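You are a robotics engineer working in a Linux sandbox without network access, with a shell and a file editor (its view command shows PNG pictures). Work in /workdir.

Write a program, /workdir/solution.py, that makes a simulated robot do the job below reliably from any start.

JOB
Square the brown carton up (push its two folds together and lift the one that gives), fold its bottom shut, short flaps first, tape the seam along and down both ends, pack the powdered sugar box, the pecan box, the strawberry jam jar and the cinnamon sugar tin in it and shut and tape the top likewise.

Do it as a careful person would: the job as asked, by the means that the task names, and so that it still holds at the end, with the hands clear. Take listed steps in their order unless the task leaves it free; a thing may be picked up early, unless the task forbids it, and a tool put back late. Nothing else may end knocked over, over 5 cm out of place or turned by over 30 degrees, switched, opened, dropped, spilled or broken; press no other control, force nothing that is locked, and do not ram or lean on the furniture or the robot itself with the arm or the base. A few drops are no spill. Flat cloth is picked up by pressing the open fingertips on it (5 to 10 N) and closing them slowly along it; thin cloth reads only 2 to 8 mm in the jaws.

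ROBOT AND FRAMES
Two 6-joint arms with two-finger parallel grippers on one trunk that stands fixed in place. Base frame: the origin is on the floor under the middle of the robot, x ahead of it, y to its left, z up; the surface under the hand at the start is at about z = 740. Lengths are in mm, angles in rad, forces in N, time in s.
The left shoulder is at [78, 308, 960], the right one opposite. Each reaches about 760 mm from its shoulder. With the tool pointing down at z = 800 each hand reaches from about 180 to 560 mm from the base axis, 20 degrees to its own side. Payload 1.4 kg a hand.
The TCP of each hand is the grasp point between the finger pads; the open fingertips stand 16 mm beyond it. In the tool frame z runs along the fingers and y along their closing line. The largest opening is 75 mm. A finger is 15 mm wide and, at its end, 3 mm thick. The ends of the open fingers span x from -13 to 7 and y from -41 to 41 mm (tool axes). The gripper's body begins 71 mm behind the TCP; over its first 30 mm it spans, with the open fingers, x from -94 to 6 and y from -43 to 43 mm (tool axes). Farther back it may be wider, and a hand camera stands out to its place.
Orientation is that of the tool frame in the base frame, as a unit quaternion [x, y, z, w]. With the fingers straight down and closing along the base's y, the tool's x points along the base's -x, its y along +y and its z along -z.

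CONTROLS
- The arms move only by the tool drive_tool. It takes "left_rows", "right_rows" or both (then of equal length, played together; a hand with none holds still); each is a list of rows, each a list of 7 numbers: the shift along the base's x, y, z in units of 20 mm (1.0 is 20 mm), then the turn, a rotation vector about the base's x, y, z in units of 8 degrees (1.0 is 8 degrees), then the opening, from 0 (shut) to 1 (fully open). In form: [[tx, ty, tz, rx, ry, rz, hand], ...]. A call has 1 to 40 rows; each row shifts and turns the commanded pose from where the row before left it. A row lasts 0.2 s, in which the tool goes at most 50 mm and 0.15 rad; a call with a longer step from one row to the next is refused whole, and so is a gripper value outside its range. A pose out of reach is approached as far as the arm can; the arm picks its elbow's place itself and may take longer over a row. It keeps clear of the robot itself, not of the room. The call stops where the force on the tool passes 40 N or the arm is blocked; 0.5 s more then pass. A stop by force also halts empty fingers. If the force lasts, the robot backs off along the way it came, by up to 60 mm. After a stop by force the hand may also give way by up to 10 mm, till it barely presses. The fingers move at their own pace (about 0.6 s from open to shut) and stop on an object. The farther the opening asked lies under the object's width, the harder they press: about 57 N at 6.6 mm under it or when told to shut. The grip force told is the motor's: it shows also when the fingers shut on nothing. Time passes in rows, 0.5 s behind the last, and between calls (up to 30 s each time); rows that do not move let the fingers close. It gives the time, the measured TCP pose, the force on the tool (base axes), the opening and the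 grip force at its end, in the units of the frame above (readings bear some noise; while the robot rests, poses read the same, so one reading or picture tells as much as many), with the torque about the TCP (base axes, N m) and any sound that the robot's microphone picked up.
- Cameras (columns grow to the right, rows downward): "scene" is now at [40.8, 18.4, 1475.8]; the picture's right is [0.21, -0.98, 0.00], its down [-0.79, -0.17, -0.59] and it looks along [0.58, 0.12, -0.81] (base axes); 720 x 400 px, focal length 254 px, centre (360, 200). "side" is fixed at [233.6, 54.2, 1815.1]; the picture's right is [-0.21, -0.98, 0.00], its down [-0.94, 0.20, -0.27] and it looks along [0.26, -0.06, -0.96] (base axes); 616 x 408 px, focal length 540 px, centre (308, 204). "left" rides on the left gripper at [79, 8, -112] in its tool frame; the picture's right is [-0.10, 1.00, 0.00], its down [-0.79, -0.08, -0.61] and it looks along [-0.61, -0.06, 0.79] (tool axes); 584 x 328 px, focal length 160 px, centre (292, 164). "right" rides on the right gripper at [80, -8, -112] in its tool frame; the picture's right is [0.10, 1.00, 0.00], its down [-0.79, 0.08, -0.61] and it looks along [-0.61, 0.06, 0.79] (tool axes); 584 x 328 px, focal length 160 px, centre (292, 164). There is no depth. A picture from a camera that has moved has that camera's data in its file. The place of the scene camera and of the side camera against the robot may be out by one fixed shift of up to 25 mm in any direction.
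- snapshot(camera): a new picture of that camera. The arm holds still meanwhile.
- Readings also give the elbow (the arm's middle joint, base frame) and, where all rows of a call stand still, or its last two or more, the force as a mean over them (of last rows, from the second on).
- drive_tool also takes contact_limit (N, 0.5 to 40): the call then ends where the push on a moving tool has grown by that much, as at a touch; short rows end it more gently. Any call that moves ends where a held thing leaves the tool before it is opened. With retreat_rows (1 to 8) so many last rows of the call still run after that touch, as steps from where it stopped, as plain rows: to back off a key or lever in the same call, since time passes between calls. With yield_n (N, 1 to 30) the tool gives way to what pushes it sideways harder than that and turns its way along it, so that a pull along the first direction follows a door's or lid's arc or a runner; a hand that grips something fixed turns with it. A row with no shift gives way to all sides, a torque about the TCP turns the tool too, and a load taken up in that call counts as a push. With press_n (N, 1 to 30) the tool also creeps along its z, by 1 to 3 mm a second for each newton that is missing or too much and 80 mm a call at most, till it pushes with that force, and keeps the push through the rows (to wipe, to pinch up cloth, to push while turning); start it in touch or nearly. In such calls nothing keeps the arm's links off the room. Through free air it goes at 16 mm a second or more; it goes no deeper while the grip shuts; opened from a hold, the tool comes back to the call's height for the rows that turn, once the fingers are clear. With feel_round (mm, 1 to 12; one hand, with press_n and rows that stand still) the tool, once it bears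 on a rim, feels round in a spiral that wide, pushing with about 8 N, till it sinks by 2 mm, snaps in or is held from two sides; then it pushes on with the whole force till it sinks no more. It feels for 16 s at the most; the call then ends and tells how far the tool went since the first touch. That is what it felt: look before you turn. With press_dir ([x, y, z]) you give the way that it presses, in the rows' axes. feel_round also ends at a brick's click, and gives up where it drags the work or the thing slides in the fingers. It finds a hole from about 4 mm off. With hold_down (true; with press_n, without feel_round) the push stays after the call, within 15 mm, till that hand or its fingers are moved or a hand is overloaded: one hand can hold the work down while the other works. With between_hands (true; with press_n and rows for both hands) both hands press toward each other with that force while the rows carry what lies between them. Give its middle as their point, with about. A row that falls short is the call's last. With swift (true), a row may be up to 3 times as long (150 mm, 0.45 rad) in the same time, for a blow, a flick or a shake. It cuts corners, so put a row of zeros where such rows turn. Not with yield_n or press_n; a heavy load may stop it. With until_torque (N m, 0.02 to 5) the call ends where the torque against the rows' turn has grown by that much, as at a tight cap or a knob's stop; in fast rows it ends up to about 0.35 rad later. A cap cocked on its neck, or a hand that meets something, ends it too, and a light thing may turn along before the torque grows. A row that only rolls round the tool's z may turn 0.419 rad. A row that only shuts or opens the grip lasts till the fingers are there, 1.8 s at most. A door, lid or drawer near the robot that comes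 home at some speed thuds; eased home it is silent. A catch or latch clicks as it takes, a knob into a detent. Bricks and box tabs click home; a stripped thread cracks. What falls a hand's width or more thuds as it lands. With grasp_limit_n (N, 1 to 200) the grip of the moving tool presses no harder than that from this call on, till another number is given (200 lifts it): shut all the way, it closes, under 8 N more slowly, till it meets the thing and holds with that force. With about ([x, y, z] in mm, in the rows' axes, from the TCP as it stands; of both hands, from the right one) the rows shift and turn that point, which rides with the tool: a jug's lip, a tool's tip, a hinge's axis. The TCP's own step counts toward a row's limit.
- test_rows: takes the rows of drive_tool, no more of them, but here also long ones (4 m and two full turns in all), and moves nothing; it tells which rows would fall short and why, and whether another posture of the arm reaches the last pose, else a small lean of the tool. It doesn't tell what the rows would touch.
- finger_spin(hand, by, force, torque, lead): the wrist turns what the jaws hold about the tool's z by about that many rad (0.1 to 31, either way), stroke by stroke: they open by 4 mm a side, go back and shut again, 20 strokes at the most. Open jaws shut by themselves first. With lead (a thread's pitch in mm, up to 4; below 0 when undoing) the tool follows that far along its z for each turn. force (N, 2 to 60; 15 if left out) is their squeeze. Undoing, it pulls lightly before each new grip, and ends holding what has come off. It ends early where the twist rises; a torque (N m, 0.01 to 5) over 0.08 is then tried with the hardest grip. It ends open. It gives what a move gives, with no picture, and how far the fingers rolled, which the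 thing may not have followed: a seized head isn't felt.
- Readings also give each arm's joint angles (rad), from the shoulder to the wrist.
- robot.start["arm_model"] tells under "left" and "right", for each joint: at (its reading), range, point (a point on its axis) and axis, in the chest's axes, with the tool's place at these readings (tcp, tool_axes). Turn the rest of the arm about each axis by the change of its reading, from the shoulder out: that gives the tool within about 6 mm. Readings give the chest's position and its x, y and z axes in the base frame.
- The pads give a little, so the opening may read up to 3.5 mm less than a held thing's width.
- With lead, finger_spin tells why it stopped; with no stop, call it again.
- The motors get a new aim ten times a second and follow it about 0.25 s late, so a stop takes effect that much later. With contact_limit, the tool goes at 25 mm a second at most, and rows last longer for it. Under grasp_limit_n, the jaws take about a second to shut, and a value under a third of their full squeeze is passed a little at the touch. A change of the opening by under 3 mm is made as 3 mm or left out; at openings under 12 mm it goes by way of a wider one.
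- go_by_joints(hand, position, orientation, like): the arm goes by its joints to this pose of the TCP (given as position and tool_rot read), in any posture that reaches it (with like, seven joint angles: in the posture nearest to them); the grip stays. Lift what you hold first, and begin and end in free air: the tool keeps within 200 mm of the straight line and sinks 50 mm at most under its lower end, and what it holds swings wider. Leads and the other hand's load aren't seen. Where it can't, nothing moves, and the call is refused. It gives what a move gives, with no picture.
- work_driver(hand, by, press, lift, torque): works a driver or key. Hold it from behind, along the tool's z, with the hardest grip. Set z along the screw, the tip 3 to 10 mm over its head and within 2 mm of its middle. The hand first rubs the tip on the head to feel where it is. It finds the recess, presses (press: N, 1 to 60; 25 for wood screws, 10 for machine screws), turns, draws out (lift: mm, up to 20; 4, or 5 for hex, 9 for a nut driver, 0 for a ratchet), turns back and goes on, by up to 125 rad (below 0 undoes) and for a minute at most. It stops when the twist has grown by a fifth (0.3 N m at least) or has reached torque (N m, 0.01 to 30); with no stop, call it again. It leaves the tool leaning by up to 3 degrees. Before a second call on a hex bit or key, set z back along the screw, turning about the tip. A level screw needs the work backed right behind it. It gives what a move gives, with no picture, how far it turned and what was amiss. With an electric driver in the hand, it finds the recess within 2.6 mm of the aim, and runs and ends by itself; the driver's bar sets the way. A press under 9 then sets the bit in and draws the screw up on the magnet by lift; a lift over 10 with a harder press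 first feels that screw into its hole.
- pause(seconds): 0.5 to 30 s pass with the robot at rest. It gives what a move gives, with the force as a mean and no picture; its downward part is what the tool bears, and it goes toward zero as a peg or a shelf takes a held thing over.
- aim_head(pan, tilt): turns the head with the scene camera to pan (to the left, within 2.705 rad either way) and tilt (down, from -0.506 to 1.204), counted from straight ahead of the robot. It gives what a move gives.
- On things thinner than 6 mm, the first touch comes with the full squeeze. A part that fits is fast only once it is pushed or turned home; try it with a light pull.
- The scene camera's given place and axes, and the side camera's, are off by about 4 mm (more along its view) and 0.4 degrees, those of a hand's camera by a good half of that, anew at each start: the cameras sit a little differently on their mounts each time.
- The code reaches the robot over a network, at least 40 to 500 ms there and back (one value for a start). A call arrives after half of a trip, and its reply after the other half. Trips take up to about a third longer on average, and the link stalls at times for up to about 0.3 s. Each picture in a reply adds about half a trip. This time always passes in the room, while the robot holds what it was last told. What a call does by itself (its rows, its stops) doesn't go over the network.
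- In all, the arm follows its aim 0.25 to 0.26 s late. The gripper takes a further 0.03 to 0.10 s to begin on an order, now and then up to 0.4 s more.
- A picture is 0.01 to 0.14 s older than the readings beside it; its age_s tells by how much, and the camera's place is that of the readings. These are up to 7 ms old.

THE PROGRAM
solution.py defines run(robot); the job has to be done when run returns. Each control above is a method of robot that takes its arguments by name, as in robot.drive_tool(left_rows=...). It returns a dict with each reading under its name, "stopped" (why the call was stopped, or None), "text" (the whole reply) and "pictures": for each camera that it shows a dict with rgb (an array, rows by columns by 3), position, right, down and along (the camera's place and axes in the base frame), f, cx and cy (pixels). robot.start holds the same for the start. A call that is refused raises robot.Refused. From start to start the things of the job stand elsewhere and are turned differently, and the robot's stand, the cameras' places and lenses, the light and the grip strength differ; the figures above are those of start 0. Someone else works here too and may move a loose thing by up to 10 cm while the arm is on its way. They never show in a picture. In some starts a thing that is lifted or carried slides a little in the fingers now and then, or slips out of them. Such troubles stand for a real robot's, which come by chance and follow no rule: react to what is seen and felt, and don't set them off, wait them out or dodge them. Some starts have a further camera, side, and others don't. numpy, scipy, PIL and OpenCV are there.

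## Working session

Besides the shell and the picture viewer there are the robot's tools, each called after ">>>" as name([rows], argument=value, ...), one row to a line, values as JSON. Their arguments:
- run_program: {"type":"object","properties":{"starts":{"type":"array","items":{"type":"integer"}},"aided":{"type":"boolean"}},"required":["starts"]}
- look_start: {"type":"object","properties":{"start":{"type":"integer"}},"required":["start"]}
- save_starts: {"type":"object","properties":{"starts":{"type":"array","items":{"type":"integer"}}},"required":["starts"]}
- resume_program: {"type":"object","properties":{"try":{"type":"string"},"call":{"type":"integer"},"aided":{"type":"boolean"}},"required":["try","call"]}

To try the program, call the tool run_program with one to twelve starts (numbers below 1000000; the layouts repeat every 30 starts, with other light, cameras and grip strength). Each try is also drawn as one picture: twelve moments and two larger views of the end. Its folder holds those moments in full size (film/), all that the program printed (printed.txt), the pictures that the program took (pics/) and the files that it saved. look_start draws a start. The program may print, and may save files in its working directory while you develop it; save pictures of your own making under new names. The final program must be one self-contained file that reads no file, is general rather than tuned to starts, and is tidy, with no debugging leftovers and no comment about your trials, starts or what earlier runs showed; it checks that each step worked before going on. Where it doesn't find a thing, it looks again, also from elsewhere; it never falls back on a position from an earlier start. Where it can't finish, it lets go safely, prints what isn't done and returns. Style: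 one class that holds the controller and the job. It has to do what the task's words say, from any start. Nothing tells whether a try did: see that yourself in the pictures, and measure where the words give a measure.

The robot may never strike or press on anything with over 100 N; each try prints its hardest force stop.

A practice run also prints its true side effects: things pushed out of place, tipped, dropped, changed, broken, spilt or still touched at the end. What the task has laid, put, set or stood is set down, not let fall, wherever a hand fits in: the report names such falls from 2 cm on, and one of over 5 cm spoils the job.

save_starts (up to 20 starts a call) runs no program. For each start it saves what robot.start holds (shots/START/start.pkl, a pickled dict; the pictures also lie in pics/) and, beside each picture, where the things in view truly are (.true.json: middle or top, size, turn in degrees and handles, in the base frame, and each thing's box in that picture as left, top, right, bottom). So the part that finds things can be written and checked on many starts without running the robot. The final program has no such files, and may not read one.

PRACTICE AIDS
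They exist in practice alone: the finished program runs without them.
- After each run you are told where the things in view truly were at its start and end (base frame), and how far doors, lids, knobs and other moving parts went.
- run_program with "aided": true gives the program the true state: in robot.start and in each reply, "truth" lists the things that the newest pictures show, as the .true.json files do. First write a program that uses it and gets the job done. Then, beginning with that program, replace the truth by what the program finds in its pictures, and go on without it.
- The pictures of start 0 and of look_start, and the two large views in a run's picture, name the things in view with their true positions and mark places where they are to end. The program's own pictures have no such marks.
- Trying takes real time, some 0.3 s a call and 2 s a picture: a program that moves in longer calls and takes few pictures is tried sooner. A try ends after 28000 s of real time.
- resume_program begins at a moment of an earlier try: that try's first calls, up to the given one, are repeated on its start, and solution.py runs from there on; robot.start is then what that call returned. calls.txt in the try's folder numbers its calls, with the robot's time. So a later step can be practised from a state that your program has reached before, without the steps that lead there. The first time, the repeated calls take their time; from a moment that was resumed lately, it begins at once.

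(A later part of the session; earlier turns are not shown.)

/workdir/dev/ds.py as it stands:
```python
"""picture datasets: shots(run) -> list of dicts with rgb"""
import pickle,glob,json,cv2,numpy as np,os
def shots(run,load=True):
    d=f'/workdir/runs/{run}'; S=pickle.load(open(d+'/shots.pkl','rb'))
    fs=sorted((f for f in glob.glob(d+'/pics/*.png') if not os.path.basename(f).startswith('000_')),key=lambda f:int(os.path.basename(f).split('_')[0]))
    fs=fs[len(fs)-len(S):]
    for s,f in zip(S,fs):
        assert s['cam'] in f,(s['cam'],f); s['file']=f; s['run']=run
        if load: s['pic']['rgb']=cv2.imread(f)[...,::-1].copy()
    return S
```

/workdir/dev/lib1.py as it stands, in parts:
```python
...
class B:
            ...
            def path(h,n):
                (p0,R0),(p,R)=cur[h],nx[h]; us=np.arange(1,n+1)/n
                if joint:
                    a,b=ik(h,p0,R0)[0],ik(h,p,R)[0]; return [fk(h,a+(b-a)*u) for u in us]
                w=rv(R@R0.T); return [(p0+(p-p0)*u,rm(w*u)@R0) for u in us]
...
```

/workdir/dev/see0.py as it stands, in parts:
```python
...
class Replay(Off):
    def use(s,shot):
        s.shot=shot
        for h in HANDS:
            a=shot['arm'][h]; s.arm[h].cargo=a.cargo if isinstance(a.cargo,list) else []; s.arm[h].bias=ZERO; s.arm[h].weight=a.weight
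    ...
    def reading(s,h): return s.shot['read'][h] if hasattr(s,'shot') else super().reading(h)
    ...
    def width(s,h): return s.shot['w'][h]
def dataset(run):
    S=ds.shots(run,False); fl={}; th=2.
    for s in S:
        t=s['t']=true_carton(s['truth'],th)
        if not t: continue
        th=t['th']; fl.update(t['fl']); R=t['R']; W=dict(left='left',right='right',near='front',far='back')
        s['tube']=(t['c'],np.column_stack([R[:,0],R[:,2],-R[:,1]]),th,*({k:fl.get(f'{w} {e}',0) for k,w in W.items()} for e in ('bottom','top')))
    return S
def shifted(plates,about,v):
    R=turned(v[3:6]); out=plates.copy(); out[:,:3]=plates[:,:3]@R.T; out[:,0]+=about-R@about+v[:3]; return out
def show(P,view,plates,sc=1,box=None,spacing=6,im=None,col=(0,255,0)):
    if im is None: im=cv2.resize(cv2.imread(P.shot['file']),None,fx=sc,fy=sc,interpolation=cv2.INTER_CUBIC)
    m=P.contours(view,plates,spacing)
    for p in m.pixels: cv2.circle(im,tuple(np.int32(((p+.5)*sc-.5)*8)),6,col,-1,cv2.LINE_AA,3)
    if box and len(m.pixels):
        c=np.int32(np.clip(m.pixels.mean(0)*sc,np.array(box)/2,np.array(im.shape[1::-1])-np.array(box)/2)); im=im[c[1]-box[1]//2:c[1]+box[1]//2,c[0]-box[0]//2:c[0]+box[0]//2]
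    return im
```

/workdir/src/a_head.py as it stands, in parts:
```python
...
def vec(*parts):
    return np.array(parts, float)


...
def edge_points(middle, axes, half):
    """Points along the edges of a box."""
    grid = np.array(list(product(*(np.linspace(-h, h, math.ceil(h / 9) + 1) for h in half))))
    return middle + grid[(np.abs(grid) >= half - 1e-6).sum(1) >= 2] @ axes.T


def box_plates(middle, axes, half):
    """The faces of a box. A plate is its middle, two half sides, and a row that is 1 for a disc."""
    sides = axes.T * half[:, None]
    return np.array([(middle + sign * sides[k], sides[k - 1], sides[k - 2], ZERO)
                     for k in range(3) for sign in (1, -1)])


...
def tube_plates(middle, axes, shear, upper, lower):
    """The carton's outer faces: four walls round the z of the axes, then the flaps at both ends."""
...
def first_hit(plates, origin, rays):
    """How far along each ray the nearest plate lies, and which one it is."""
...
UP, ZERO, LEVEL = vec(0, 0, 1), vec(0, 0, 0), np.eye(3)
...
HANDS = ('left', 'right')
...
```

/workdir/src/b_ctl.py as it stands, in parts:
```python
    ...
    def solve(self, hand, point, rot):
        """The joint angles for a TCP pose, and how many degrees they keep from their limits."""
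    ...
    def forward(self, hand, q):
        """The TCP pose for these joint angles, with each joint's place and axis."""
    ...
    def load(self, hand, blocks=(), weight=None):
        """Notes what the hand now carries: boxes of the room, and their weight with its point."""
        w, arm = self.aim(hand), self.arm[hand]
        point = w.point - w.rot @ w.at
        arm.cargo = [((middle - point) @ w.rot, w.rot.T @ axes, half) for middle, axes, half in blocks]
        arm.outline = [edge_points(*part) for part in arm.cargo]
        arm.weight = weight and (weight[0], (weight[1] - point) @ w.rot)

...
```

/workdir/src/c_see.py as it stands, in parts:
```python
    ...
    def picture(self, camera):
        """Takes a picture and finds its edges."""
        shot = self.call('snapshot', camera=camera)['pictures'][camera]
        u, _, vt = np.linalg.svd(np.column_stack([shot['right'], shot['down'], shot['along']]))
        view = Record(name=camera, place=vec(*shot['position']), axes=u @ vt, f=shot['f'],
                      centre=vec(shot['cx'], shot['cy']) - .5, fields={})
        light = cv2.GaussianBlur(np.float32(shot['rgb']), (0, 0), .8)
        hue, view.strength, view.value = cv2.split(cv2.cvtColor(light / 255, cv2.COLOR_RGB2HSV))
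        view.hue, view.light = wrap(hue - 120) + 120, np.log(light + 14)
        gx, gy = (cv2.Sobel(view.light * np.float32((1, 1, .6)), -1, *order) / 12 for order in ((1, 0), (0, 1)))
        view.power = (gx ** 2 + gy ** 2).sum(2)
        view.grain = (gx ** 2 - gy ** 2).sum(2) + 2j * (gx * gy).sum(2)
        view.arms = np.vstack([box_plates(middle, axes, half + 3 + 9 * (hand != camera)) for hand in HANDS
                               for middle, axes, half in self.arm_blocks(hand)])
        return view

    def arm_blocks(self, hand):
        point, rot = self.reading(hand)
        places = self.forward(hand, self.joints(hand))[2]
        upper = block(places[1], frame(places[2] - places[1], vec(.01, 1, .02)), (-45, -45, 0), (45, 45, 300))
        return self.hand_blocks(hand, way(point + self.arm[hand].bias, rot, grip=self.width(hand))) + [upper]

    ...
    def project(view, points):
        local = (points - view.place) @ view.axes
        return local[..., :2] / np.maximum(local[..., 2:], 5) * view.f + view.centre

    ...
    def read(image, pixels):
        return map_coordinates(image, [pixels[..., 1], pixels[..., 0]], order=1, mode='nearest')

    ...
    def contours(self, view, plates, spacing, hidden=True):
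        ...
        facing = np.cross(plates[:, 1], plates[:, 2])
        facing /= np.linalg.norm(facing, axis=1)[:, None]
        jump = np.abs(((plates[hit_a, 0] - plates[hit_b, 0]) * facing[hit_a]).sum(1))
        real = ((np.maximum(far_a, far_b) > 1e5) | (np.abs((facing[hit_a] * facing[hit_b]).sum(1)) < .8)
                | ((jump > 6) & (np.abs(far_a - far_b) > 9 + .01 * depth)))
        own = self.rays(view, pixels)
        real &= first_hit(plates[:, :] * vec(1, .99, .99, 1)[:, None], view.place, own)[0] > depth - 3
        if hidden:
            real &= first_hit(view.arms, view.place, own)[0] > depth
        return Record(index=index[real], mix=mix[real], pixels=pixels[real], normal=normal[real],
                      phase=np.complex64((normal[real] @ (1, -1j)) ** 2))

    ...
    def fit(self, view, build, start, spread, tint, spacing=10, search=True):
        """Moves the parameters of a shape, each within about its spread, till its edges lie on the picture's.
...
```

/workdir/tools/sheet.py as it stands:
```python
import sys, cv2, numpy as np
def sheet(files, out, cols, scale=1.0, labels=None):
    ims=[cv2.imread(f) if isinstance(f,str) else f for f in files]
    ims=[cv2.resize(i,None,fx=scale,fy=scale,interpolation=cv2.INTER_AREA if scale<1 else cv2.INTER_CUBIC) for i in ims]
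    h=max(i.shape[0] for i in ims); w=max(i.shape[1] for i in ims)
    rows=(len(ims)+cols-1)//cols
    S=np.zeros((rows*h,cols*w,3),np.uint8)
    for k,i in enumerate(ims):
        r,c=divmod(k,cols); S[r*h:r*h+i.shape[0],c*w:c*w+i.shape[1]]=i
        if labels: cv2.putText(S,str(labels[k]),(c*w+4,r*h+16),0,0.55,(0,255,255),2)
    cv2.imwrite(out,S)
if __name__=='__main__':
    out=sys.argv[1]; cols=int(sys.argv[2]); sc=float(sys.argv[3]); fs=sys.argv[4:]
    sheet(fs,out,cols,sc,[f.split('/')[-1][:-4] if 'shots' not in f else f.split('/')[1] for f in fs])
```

View /workdir/view/a.png

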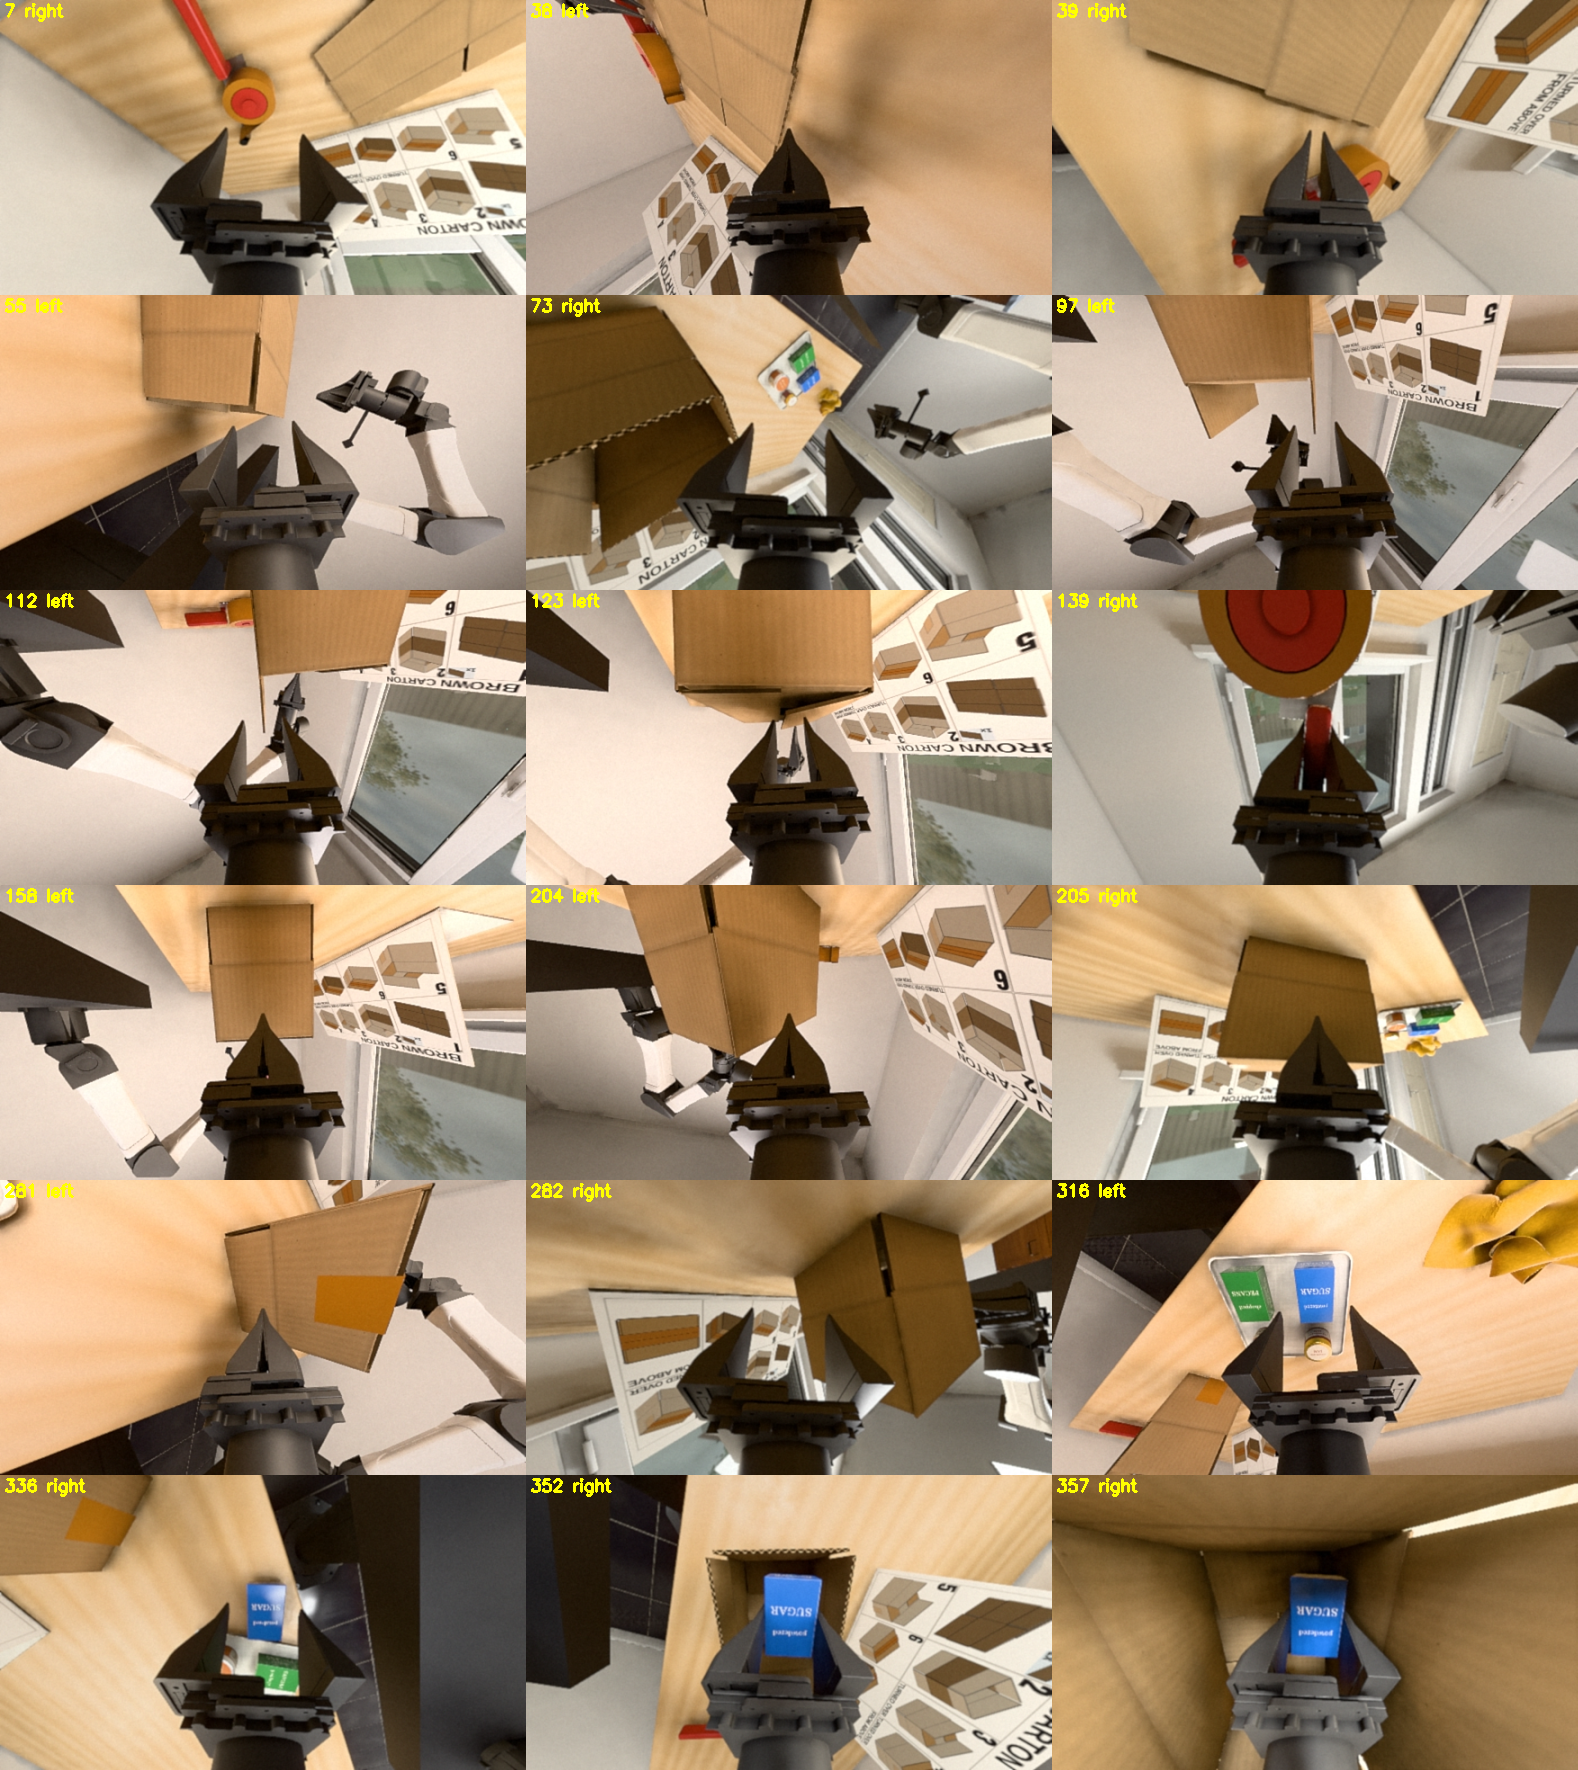

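```bash
cd /workdir && python3 - <<'E'
import re
p='src/c_see.py'; s=open(p).read()
s=s.replace("""        view.arms = np.vstack([box_plates(middle, axes, half + 3 + 9 * (hand != camera)) for hand in HANDS
                               for middle, axes, half in self.arm_blocks(hand)])
        return view
""","""        view.arms = np.vstack([box_plates(*part) for hand in HANDS if hand != camera for part in self.arm_blocks(hand)])
        view.free = np.ones(hue.shape, np.float32)
        if camera in HANDS:
            point, rot = self.reading(camera)
            half = self.width(camera) / 2
            finger = [(7, half - 1, 18), (-13, half + 4, 18), (7, half + 4, 18), (7, half + 24, -62),
                      (7, half - 1, -62), (-80, half - 1, -62)]
            body = list(product((6, -80), (-52, 52), (-62, -100))) + [(-11, -36, -165), (-11, 36, -165)]
            cargo = [edge_points(*part) for part in self.arm[camera].cargo]
            for corners in (finger, finger * vec(1, -1, 1), body, *cargo):
                pixels = np.int32(self.project(view, point + np.array(corners) @ rot.T))
                cv2.fillConvexPoly(view.free, cv2.convexHull(pixels), 0)
            view.free = cv2.erode(view.free, np.ones((7, 7)))
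        return view
""")
s=s.replace("real &= first_hit(view.arms, view.place, own)[0] > depth","real &= (first_hit(view.arms, view.place, own)[0] > depth) & (self.read(view.free, pixels) > .5)")
open(p,'w').write(s)
E
cat > dev/t1.py <<'E'
exec(open('/workdir/dev/see0.py').read())
P=Replay(0); ims=[]; lab=[]
S={s['n']:s for s in dataset(sys.argv[1])}
for n in sys.argv[2:]:
    s=S[int(n)]
    P.use(s); t0=time.time(); v=P.picture(s['cam']); pl=tube_plates(*s['tube']); p,R=s['read'][s['cam']]
    f=P.fit(v,lambda x:shifted(pl,p,x),np.zeros(6),(7,7,7,3,3,3),'card')
    print(s['n'],s['cam'],s['who'],f.values,f.points,round(f.share,2),round(time.time()-t0,2)); im=show(P,v,shifted(pl,p,f.values)); im[v.free<.5,2]=150; ims.append(im); lab.append(str(s['n']))
sheet(ims,'view/a.png',3,.9,lab)
E
python3 dev/t1.py 090_start21 38 39 55 73 97 112 123 158 204 205 281 282
```

```text
38 left look:1 [-2.  -4.3  2.8 -0.4 -1.2 -1.9] 59 0.78 0.07
39 right look:1 [-3.5 -6.2  2.5 -3.4  1.1  2.9] 44 0.81 0.07
55 left look:1 [ -3.6 -14.4   4.7  -1.   -2.3  -1.2] 136 0.8 0.07
73 right look:1 [ 6.6  6.1 -2.3  0.5 -3.8  2.5] 157 0.77 0.07
97 left look:1 [  6.7 -13.4   4.8  -0.9  -2.7  -1.5] 169 0.94 0.07
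112 left look:1 [ 5.5 -4.   6.5 -2.2 -3.9 -2.4] 132 0.89 0.07
123 left look:1 [  3.6 -13.6   4.1  -1.3  -2.   -1.5] 160 0.78 0.07
158 left look:1 [  6.6 -14.4   7.9   0.5  -2.2  -1.8] 113 0.87 0.07
204 left look:1 [ -3.1 -14.1   5.8  -1.2  -3.4  -1.1] 147 0.83 0.07
205 right look:1 [ 4.6  7.6  3.2 -2.1 -1.8  2.3] 163 0.78 0.07
281 left look:1 [ -0.9 -15.7   7.8   1.6  -0.5  -0.9] 125 0.75 0.07
282 right look:1 [-2.   5.5 -0.5 -1.9 -3.4  2.6] 173 0.83 0.07
```

View /workdir/view/a.png

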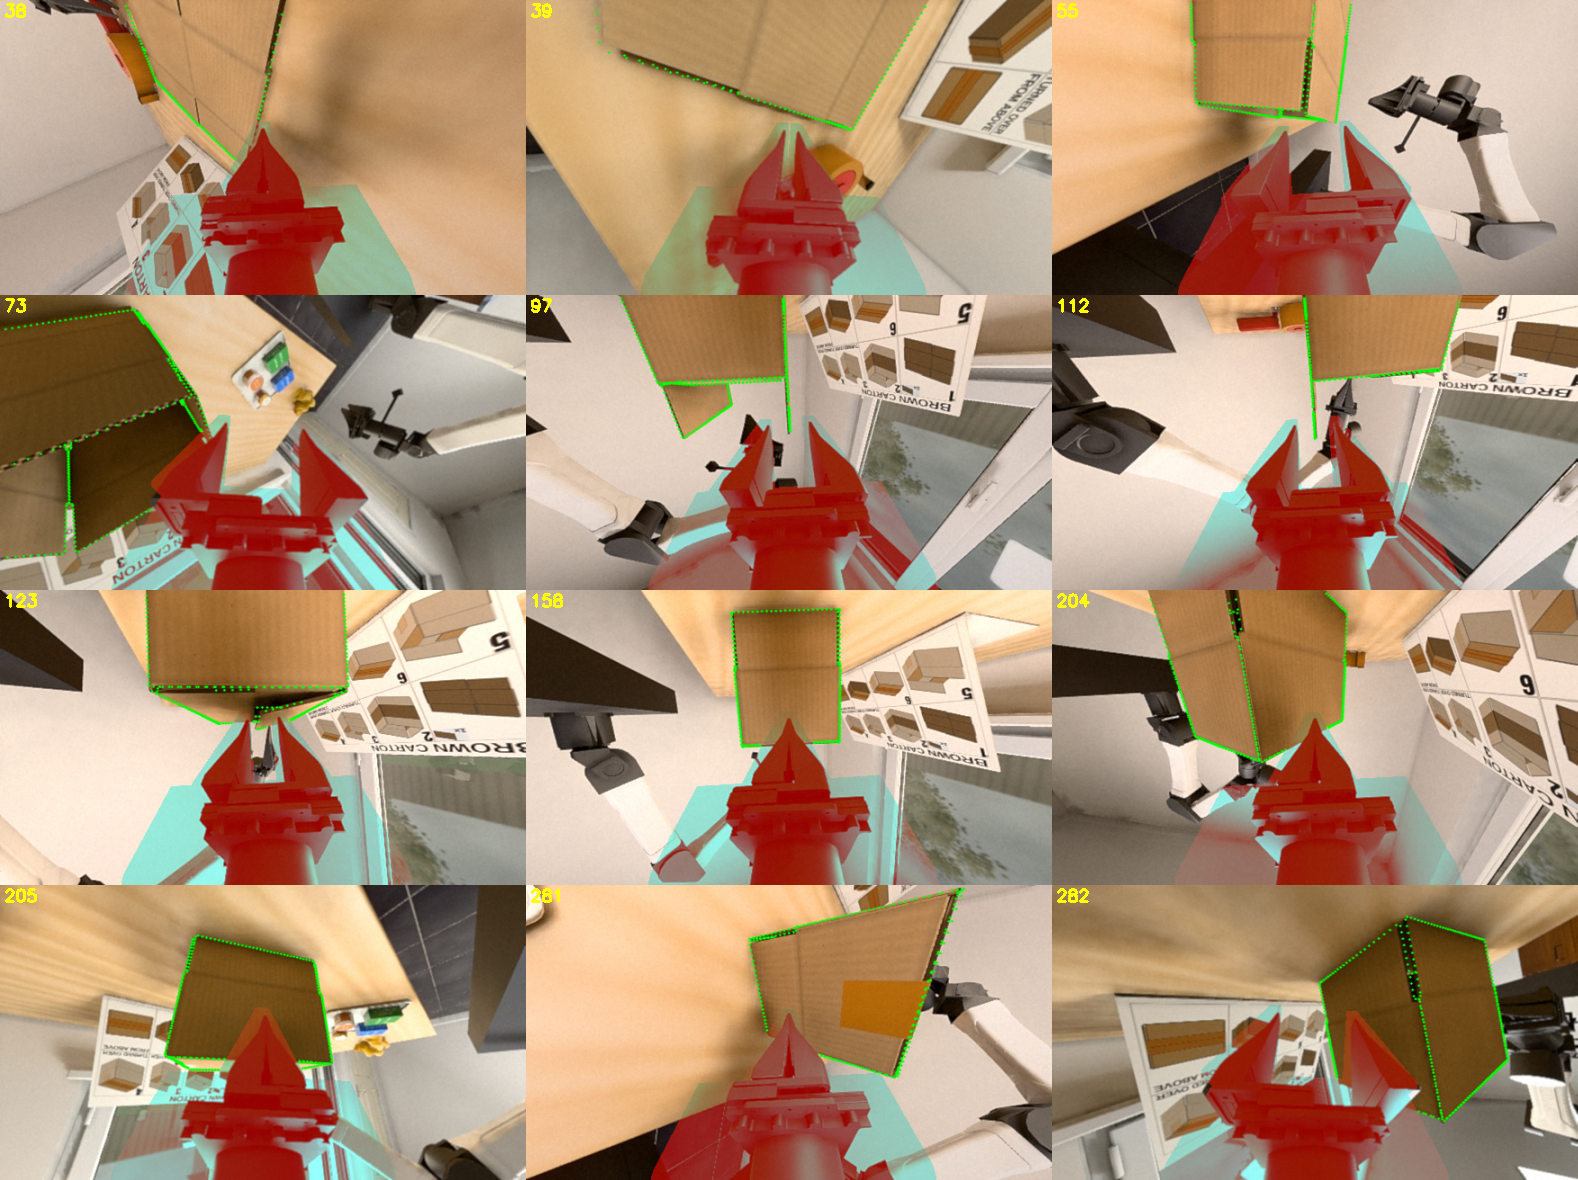

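```bash
cd /workdir && sed -i 's/body = list(product((6, -80), (-52, 52), (-62, -100))) + \[(-11, -36, -165), (-11, 36, -165)\]/body = [*product((6, -80), (-45, 45), (-64, -90)), (-11, -30, -150), (-11, 30, -150)]/' src/c_see.py && cat > dev/t4.py <<'E'
exec(open('/workdir/dev/see0.py').read())
P=Replay(0); out=[]
for run in sorted(os.path.basename(d) for d in glob.glob('/workdir/runs/0[89]*') if os.path.exists(d+'/shots.pkl') and int(os.path.basename(d)[:3])>=83):
    try: S=dataset(run)
    except Exception as e: print(run,e); continue
    for s in S:
        if 'tube' not in s or s['cam']=='scene' or not any('wall' in k or 'flap' in k for k in s['truth']): continue
        h=s['cam']
        if isinstance(s['arm'][h].cargo,list) and s['arm'][h].cargo or s['arm'][h].weight: continue
        P.use(s); v=P.picture(h); pl=tube_plates(*s['tube']); p,R=s['read'][h]
        f=P.fit(v,lambda x:shifted(pl,p,x),np.zeros(6),(9,9,9,3,3,3),'card')
        out.append(dict(run=run,n=s['n'],h=h,step=s['step'],who=s['who'],x=f.values,K=f.knowledge,pts=f.points,share=f.share,q=s['q'][h],slack=s['arm'][h].slack,force=s['arm'][h].force,p=p,R=R))
pickle.dump(out,open('dev/hid.pkl','wb')); print(len(out))
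E
time python3 dev/t4.py
cat > dev/t5.py <<'E'
exec(open('/workdir/dev/see0.py').read())
P=Replay(0); D=[d for d in pickle.load(open('dev/hid.pkl','rb')) if d['share']>.65 and d['pts']>60]
def jac(d):
    p,R,pl,ax=P.forward(d['h'],d['q']); return np.vstack([np.radians(np.cross(ax,p-pl)).T,ax.T])
for d in D: d['J']=jac(d); d['g']=(d['run'].split('_')[1],d['h']); d['C']=np.linalg.inv(d['K']+np.diag(1/vec(9,9,9,3,3,3)**2))
groups=sorted({d['g'] for d in D}); print(len(D),len(groups))
def lever(d):
    p,R,places,axes=P.forward(d['h'],d['q']); mid=[*(places[1:4]+places[2:5])/2,p+R@vec(-40,0,-115)]; m=(1.3,1,.5,1.); L=np.zeros(6)
    for j in range(1,6): L[j]=np.cross(sum(a*(c-places[j]) for a,c in zip(m[min(j-1,3):],mid[min(j-1,3):])),-UP)@axes[j]/1000
    return L
for name,use in (('cartesian',None),('offsets',()),('offsets+play',('play',)),('offsets+play+load',('play','load')),('+sign',('play','load','sign'))):
    n=6*len(groups)+18; A=[];b=[];W=[]
    for d in D:
        a=np.zeros((6,n)); k=groups.index(d['g']); a[:,6*k:6*k+6]=np.eye(6) if use is None else d['J']
        if use and 'play' in use: a[:,-18:-12]=d['J']*d['slack']
        if use and 'load' in use: a[:,-12:-6]=d['J']*lever(d)
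        if use and 'sign' in use: a[:,-6:]=d['J']*np.tanh(lever(d)*60)
        A.append(a); b.append(-d['x']); W.append(np.linalg.inv(d['C']*2+np.diag(vec(2,2,2,.4,.4,.4)**2)))
    H=np.eye(n)/np.r_[np.tile(vec(9,9,9,3,3,3) if use is None else np.full(6,2.),len(groups)),np.full(6,2.),np.full(6,20.),np.full(6,2.)]**2+sum(a.T@w@a for a,w in zip(A,W))
    x=np.linalg.solve(H,sum(a.T@w@y for a,w,y in zip(A,W,b))); r=np.array([y-a@x for a,y in zip(A,b)])
    print(name,'rms',np.sqrt((r**2).mean(0)).round(2),'med',np.median(np.abs(r),0).round(2)); np.set_printoptions(precision=2); print('   ',x[-18:].reshape(3,6)[:len(use or ())].tolist().__repr__()[:0],x[-18:].reshape(3,6)[:len(use or ())])
for k,g in enumerate(groups): print(g,sum(d['g']==g for d in D),x[6*k:6*k+6])
E
python3 dev/t5.py
```

```text
201
145 16
cartesian rms [4.2 3.9 5.6 1.4 1.2 1.1] med [2.8 2.2 2.9 0.8 0.7 0.6]
     []
offsets rms [4.01 3.79 5.22 1.   0.95 0.96] med [2.67 2.12 2.82 0.53 0.59 0.57]
     []
offsets+play rms [3.94 3.65 5.06 0.98 0.94 0.97] med [2.54 1.98 2.6  0.53 0.54 0.55]
     [[-0.16 -0.19 -0.08 -0.14 -0.09 -0.08]]
offsets+play+load rms [3.73 3.68 5.09 0.97 0.95 0.97] med [2.25 2.11 2.42 0.55 0.53 0.54]
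     [[-0.16 -0.19 -0.09 -0.15 -0.09 -0.09]
 [ 0.   -0.05  1.24  4.03 -2.31 19.11]]
+sign rms [3.72 3.66 5.13 0.96 0.94 0.96] med [2.3  1.99 2.4  0.58 0.52 0.51]
     [[-0.17 -0.19 -0.09 -0.15 -0.09 -0.08]
 [ 0.   -0.15  1.36  1.21 14.58  1.97]
 [ 0.    0.23 -0.54  0.22 -0.52  1.2 ]]
('start0', 'left') 31 [ 0.92 -0.25  1.59 -0.85 -2.06  3.18]
('start0', 'right') 26 [-0.18  0.59 -0.73  1.24 -0.13 -1.36]
('start1', 'left') 2 [-0.09  0.48 -0.16  1.84  2.35  2.13]
('start1', 'right') 3 [ 0.71  0.01  1.3  -2.73 -1.11 -1.17]
('start16', 'left') 3 [ 1.29  1.34 -0.74  3.56  1.26 -5.62]
('start16', 'right') 4 [ 0.64 -0.72 -0.42  0.9   1.06 -4.3 ]
('start21', 'left') 10 [ 0.6  -1.34  2.44 -0.34  0.78 -2.08]
('start21', 'right') 9 [-0.54  0.21 -1.    1.39  0.17  3.32]
('start24', 'left') 1 [-0.43 -0.81  0.3   0.57  0.47  3.46]
('start24', 'right') 2 [-0.54  1.1  -0.97  0.86  2.68  0.13]
('start26', 'left') 11 [-0.29 -0.77  1.44  0.07  1.65 -1.96]
('start26', 'right') 10 [ 0.67  0.5  -1.28  1.77 -1.12 -0.77]
('start3', 'left') 13 [ 0.49  0.38  0.07 -0.14 -0.02  6.31]
('start3', 'right') 10 [ 1.14 -0.64  0.8  -1.32 -3.07 -0.88]
('start9', 'left') 6 [ 1.    1.51 -1.53  3.37  1.62 -1.69]
('start9', 'right') 4 [ 0.69  1.   -1.65  2.51 -1.44  0.53]
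real	0m14.256s
user	0m25.963s
sys	0m0.373s
```

```bash
cd /workdir && cat >> dev/t5.py <<'E'
np.set_printoptions(precision=1)
for g in (('start0','right'),('start3','left'),('start26','right')):
    print(g)
    for d,rr in zip(D,r):
        if d['g']==g: print(d['run'][:3],d['n'],d['step'],'res',rr,'sd',np.sqrt(np.diag(d['C']))[:3],d['pts'],round(d['share'],2),'F' if d['force'].any() else '',d['q'].astype(int))
E
python3 dev/t5.py | tail -53
```

```text
('start9', 'right') 4 [ 0.69  1.   -1.65  2.51 -1.44  0.53]
('start0', 'right')
084 204 6 res [-2.1 -0.2 -0.2 -0.5  0.  -1.5] sd [1.3 1.2 0.5] 176 0.82  [ -7  -8 131  37  27 -51]
084 275 7 res [ 2.4 -1.1 -2.4  1.1 -0.3 -0.8] sd [1.4 1.7 1.7] 96 0.85  [-40 -44 167  -5  30   2]
085 195 6 res [-2.3  1.   0.8 -0.4 -0.2 -1.8] sd [1.5 1.3 0.5] 173 0.8  [-15  -4 128  39  28 -57]
085 207 6 res [-2.3 -1.5 -0.5 -0.2 -0.3 -0.8] sd [1.8 1.1 0.8] 119 0.83  [ -8 -13 136  35  25 -46]
085 275 7 res [ 5.9  0.8  1.8  0.4  0.8 -0.2] sd [0.4 0.7 1. ] 179 0.76  [-22  60  58  67  56 -79]
086 274 7 res [5.9 0.9 1.8 0.5 0.4 0. ] sd [0.5 0.8 1.3] 167 0.79  [-22  58  60  69  52 -86]
086 291 7 res [ 5.5  0.4  3.7 -0.1  0.7  0.1] sd [0.5 1.1 0.9] 185 0.86  [-24  52  80  45  53 -72]
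087 273 7 res [ 4.9  0.7  1.6  0.5  0.5 -0.3] sd [0.4 0.7 1.1] 174 0.77  [-21  59  58  67  52 -83]
087 294 8 res [ 5.   0.   4.8 -0.2 -0.4 -0.5] sd [0.3 0.7 1. ] 197 0.75  [-19  58  62  59  53 -76]
087 336 8 res [ 2.8 -0.5  9.  -0.5  0.9  1.2] sd [1.  1.2 1.6] 248 0.69  [ 2 22 86 69 26 63]
087 363 8 res [-0.3 -1.5  2.5 -0.7 -0.2  1. ] sd [3.7 4.5 6.2] 71 0.85  [  67   41   90   39  -22 -112]
087 379 8 res [4.1 1.3 6.3 0.1 0.4 0.8] sd [1.1 0.9 1.6] 221 0.74  [ 6 19 93 56 24 85]
087 417 8 res [ -2.5  -6.6 -23.    0.9  -0.6   0.1] sd [1.3 1.  1.6] 213 0.72  [ 23  23  84  66 -25 -74]
087 455 8 res [ -3.8  -4.5 -21.    0.6  -0.9   0.9] sd [1.3 1.  1.7] 224 0.73  [ 22  24  83  65 -25 -78]
088 292 8 res [ 4.7 -0.5  6.4 -1.1 -0.8 -0.4] sd [0.3 0.7 1.1] 195 0.75  [-19  58  62  60  53 -77]
088 347 8 res [ 4.4 11.   6.4 -3.6  3.  -0.2] sd [1.  0.8 1.5] 252 0.76  [ 4 22 84 70 17 66]
088 377 8 res [ 8.8  6.7  7.3 -0.8 -0.3 -2.7] sd [2.6 1.6 4.1] 91 0.86  [43 65 42 85  5 24]
088 381 8 res [ 3.   2.9  6.8 -0.9 -0.3 -0.5] sd [2.6 1.3 4.4] 80 0.89  [43 68 43 80  6 24]
088 399 8 res [ -2.3  -3.  -16.9  -0.1  -0.9   0.2] sd [1.3 1.1 2. ] 187 0.69  [  17   16   93   58  -14 -101]
088 447 8 res [ -6.2  -6.  -21.7   0.7  -1.9   0.8] sd [1.2 1.  1.8] 237 0.71  [ 18  17  90  61  -9 -98]
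088 503 8 res [ -1.8  -1.7 -19.8   0.7   0.3  -0.8] sd [1.  0.7 1.5] 240 0.74  [ 5 22 83 69 13 66]
089 523 9 res [ 2.  -1.1  0.9  0.5 -0.   0.1] sd [0.9 0.8 0.9] 244 0.71  [ 10  23  91  53 -19 -19]
089 536 9 res [-11.8  -5.9  -1.1   1.8  -3.    1.4] sd [1.1 1.1 1.2] 170 0.74  [ 17   6 105  48  36   4]
089 549 9 res [-0.5  0.5  2.2 -0.2 -0.2 -0.3] sd [0.5 1.3 0.9] 222 0.76  [13 16 99 54 25 -8]
089 671 11 res [-3.1  0.3  0.3  0.4 -1.1 -1.4] sd [0.9 1.2 0.7] 160 0.84  [  5  -8 152   6  14 -24]
089 684 11 res [-1.  -3.8  0.9  1.7 -2.8  1.8] sd [1.7 1.2 1. ] 94 0.84  [  0  -9 152   9  18 -30]
('start3', 'left')
090 58 3 res [ 1.8 -4.1  2.5  0.4  0.8 -0.5] sd [0.9 1.  0.7] 122 0.8  [-23  33 143 -71 -57 102]
090 116 5 res [ 1.6  1.   0.5  1.   0.4 -0.6] sd [0.8 0.9 0.8] 185 0.88  [-47  18 124 -45  -2   0]
090 130 5 res [-0.9  2.1  0.1  1.4  1.  -1.1] sd [1.4 2.2 1.1] 97 0.9  [-68  21 120 -43  17  -1]
090 141 5 res [ 0.5  4.2 -1.6 -0.4  0.5 -0. ] sd [0.6 0.6 0.3] 170 0.79  [-55  41  61  26   4  -4]
090 179 6 res [ 1.2  3.1 -1.8 -0.6 -0.7 -0.8] sd [2.3 1.2 1.5] 109 0.85  [-52  22 117 -22  -6   3]
090 226 6 res [ 4.9 -1.4 -3.7 -0.3  0.8  0. ] sd [0.7 0.8 1.5] 174 0.82  [-34  66  47   7 -58  27]
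090 239 6 res [ 5.5 -0.7 -2.2 -0.1  1.2  0.5] sd [0.8 1.3 1.6] 168 0.73  [-27  58  57  13 -63  37]
090 261 6 res [-1.3  4.2 -3.2 -1.5 -0.9  0.4] sd [2.2 1.6 1.7] 112 0.88  [-51  14 129 -25  -4   2]
090 308 7 res [-1.3 -1.4  0.   1.   0.3  0. ] sd [0.5 0.5 0.3] 195 0.78  [-63  36 123 -34  11  90]
090 329 7 res [-4.8  1.7 -0.4 -2.7 -2.2  0.8] sd [0.7 1.1 0.3] 173 0.91  [-53  41 122 -39   2  96]
090 348 8 res [ 1.4 -2.7  2.1  1.1  0.8 -0.6] sd [0.7 0.6 0.8] 202 0.7  [-42  39 119 -34  -7 103]
090 364 8 res [ 2.3 -0.6 -1.1 -0.5  0.3 -0.1] sd [2.8 3.9 3.3] 159 0.8  [-2 45 73 62  0  5]
090 369 8 res [  1.6 -18.2   1.1   0.6  -0.7   0.7] sd [3.3 4.1 3.5] 161 0.71  [-2 47 77 54  0  5]
('start26', 'right')
090 7 0 res [ 5.1  2.1 -3.1  0.7 -0.6  0.2] sd [4.2 2.7 3.6] 109 0.89  [-35  28  73  64   3 -14]
090 13 0 res [-4.9 -4.3 -2.   1.1  0.3 -0.3] sd [6.4 2.5 5.1] 80 0.86  [-40  39  87  28  23 -40]
090 58 2 res [-1.1  6.2 -0.7 -0.4 -1.8  1.2] sd [6.2 2.8 4. ] 66 0.86  [-43  44  94  43  29  -2]
090 96 4 res [-2.8 -2.2  4.  -1.9  1.6  1.5] sd [1.  0.9 1.1] 178 0.72  [13  6 89 69 39 -3]
090 110 4 res [ 0.2 -1.8  4.1  0.1 -0.5 -0. ] sd [1.1 0.8 1.2] 231 0.65  [  2  22  67  64 -27 -35]
090 230 6 res [-2.4 -1.4 -3.   1.1 -0.9 -1.2] sd [1.5 1.5 0.6] 130 0.88  [-19  21  98  47  30 -64]
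090 243 6 res [-1.4 -3.5 -2.5  0.7 -2.1  1.6] sd [1.3 1.1 0.9] 130 0.76  [ -7 -17 139  33  22 -39]
090 311 7 res [ 2.1  1.6 -1.6  0.5  0.   0. ] sd [0.3 0.7 1.1] 175 0.8  [-26  36 103  33  53 -65]
090 330 8 res [-4.7 -0.9  3.6 -3.1 -0.3 -2.9] sd [0.8 0.6 1.1] 177 0.72  [-26  32 111  18  51 -53]
090 365 8 res [ 4.5  0.2 -1.3  0.  -0.5  0.4] sd [5.  1.5 5. ] 67 0.81  [ 51  48  72  63 -13 -74]
```

```bash
cd /workdir && sed -i 's/; im\[v.free<.5,2\]=150//' dev/t1.py && python3 dev/t1.py 088_start0 347 399 447 503 292 377 && cp view/a.png view/b.png && python3 dev/t1.py 089_start0 523 536 549 && python3 tools/sheet.py view/a.png 1 1 view/b.png view/a.png && python3 -c "
import cv2; i=cv2.imread('view/a.png'); cv2.imwrite('view/a.png',i[:890])"
```

```text
347 right look:1 [-3.9 -4.5 -3.1  2.5 -4.8 -1.3] 237 0.72 0.1
399 right look:1 [-3.6 -1.5  5.3  3.3 -2.8 -1. ] 200 0.65 0.08
447 right look:1 [ 7.2  6.4 22.7  0.9 -0.1 -2.1] 243 0.7 0.08
503 right look:1 [ 4.3  2.1 20.6 -0.3 -1.9 -0.5] 241 0.76 0.08
292 right look:1 [-1.8  3.5 -2.2  1.3  0.5 -0.2] 195 0.76 0.08
377 right look_at:1 [-6.4 -3.5 -5.8  1.1 -0.2  0.9] 91 0.85 0.07
523 right look:1 [ 0.8  3.7 -0.4  0.4 -1.6 -1.2] 244 0.71 0.1
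536 right look:1 [ 5.7  7.3 -2.5 -0.8  0.6 -1.6] 229 0.65 0.09
549 right look:1 [ 2.1  2.9 -0.6  0.7 -0.2 -0.6] 222 0.77 0.08
```

View /workdir/view/a.png

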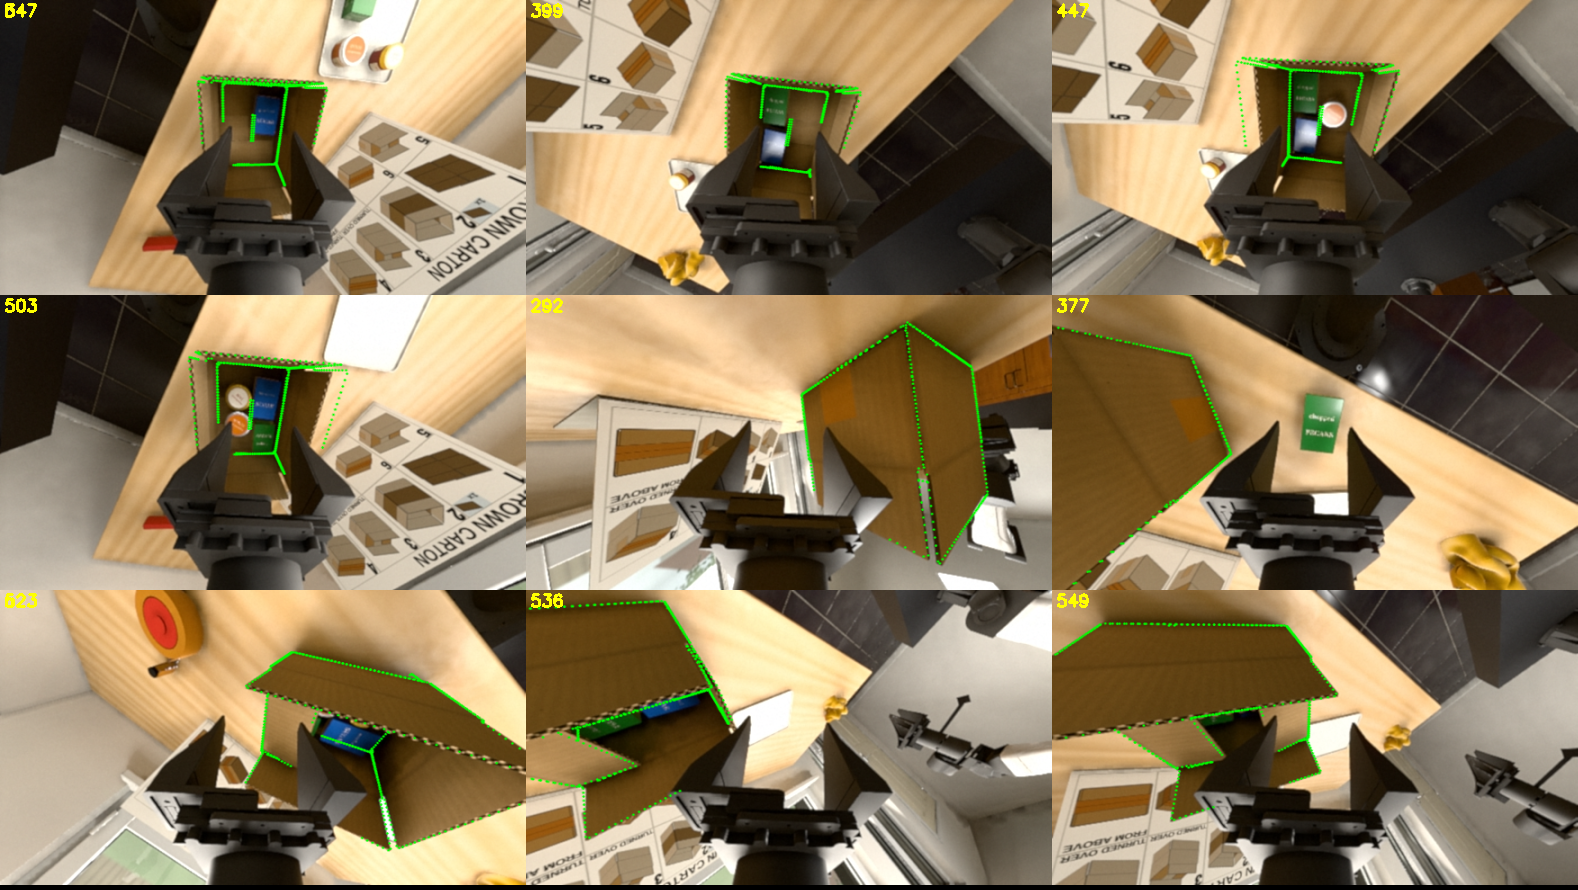

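```bash
cd /workdir
cat > dev/t6.py <<'E'
import json,cv2,numpy as np,sys
sys.path.insert(0,'/workdir/tools'); from sheet import sheet
ims=[];lab=[]
for i in range(30):
    T=json.load(open(f'shots/{i}/pics/000_scene.true.json')); T=T['things'] if isinstance(T,dict) else T
    if i==0: print(T[0].keys(),[t['name'] for t in T])
    B=np.array([t['box'] for t in T if any(k in t['name'] for k in ('sugar','pecan','jam'))])
    if len(B)<3: continue
    c=np.int32((B[:,:2].min(0)+B[:,2:].max(0))/2); im=cv2.imread(f'shots/{i}/pics/000_scene.png'); im=cv2.copyMakeBorder(im,60,60,60,60,0)
    ims.append(im[c[1]+12:c[1]+108,c[0]+12:c[0]+108]); lab.append(i)
sheet(ims,'view/a.png',7,2.3,lab)
E
python3 dev/t6.py
```

```text
dict_keys(['name', 'centre', 'size', 'yaw', 'tilt', 'foot_top_z']) ['brown carton', 'powdered sugar box', 'brown carton inside', 'pecan box', 'strawberry jam jar', 'cinnamon sugar tin', 'brown carton front bottom flap', 'brown carton left bottom flap', 'brown carton back bottom flap', 'brown carton left wall', 'brown carton back wall', 'brown carton left top flap', 'brown carton front top flap', 'yellow napkin', 'brown carton back top flap', 'red tape gun']Traceback (most recent call last):
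  File "/workdir/dev/t6.py", line 7, in <module>
    B=np.array([t['box'] for t in T if any(k in t['name'] for k in ('sugar','pecan','jam'))])
                ~^^^^^^^
KeyError: 'box'
```

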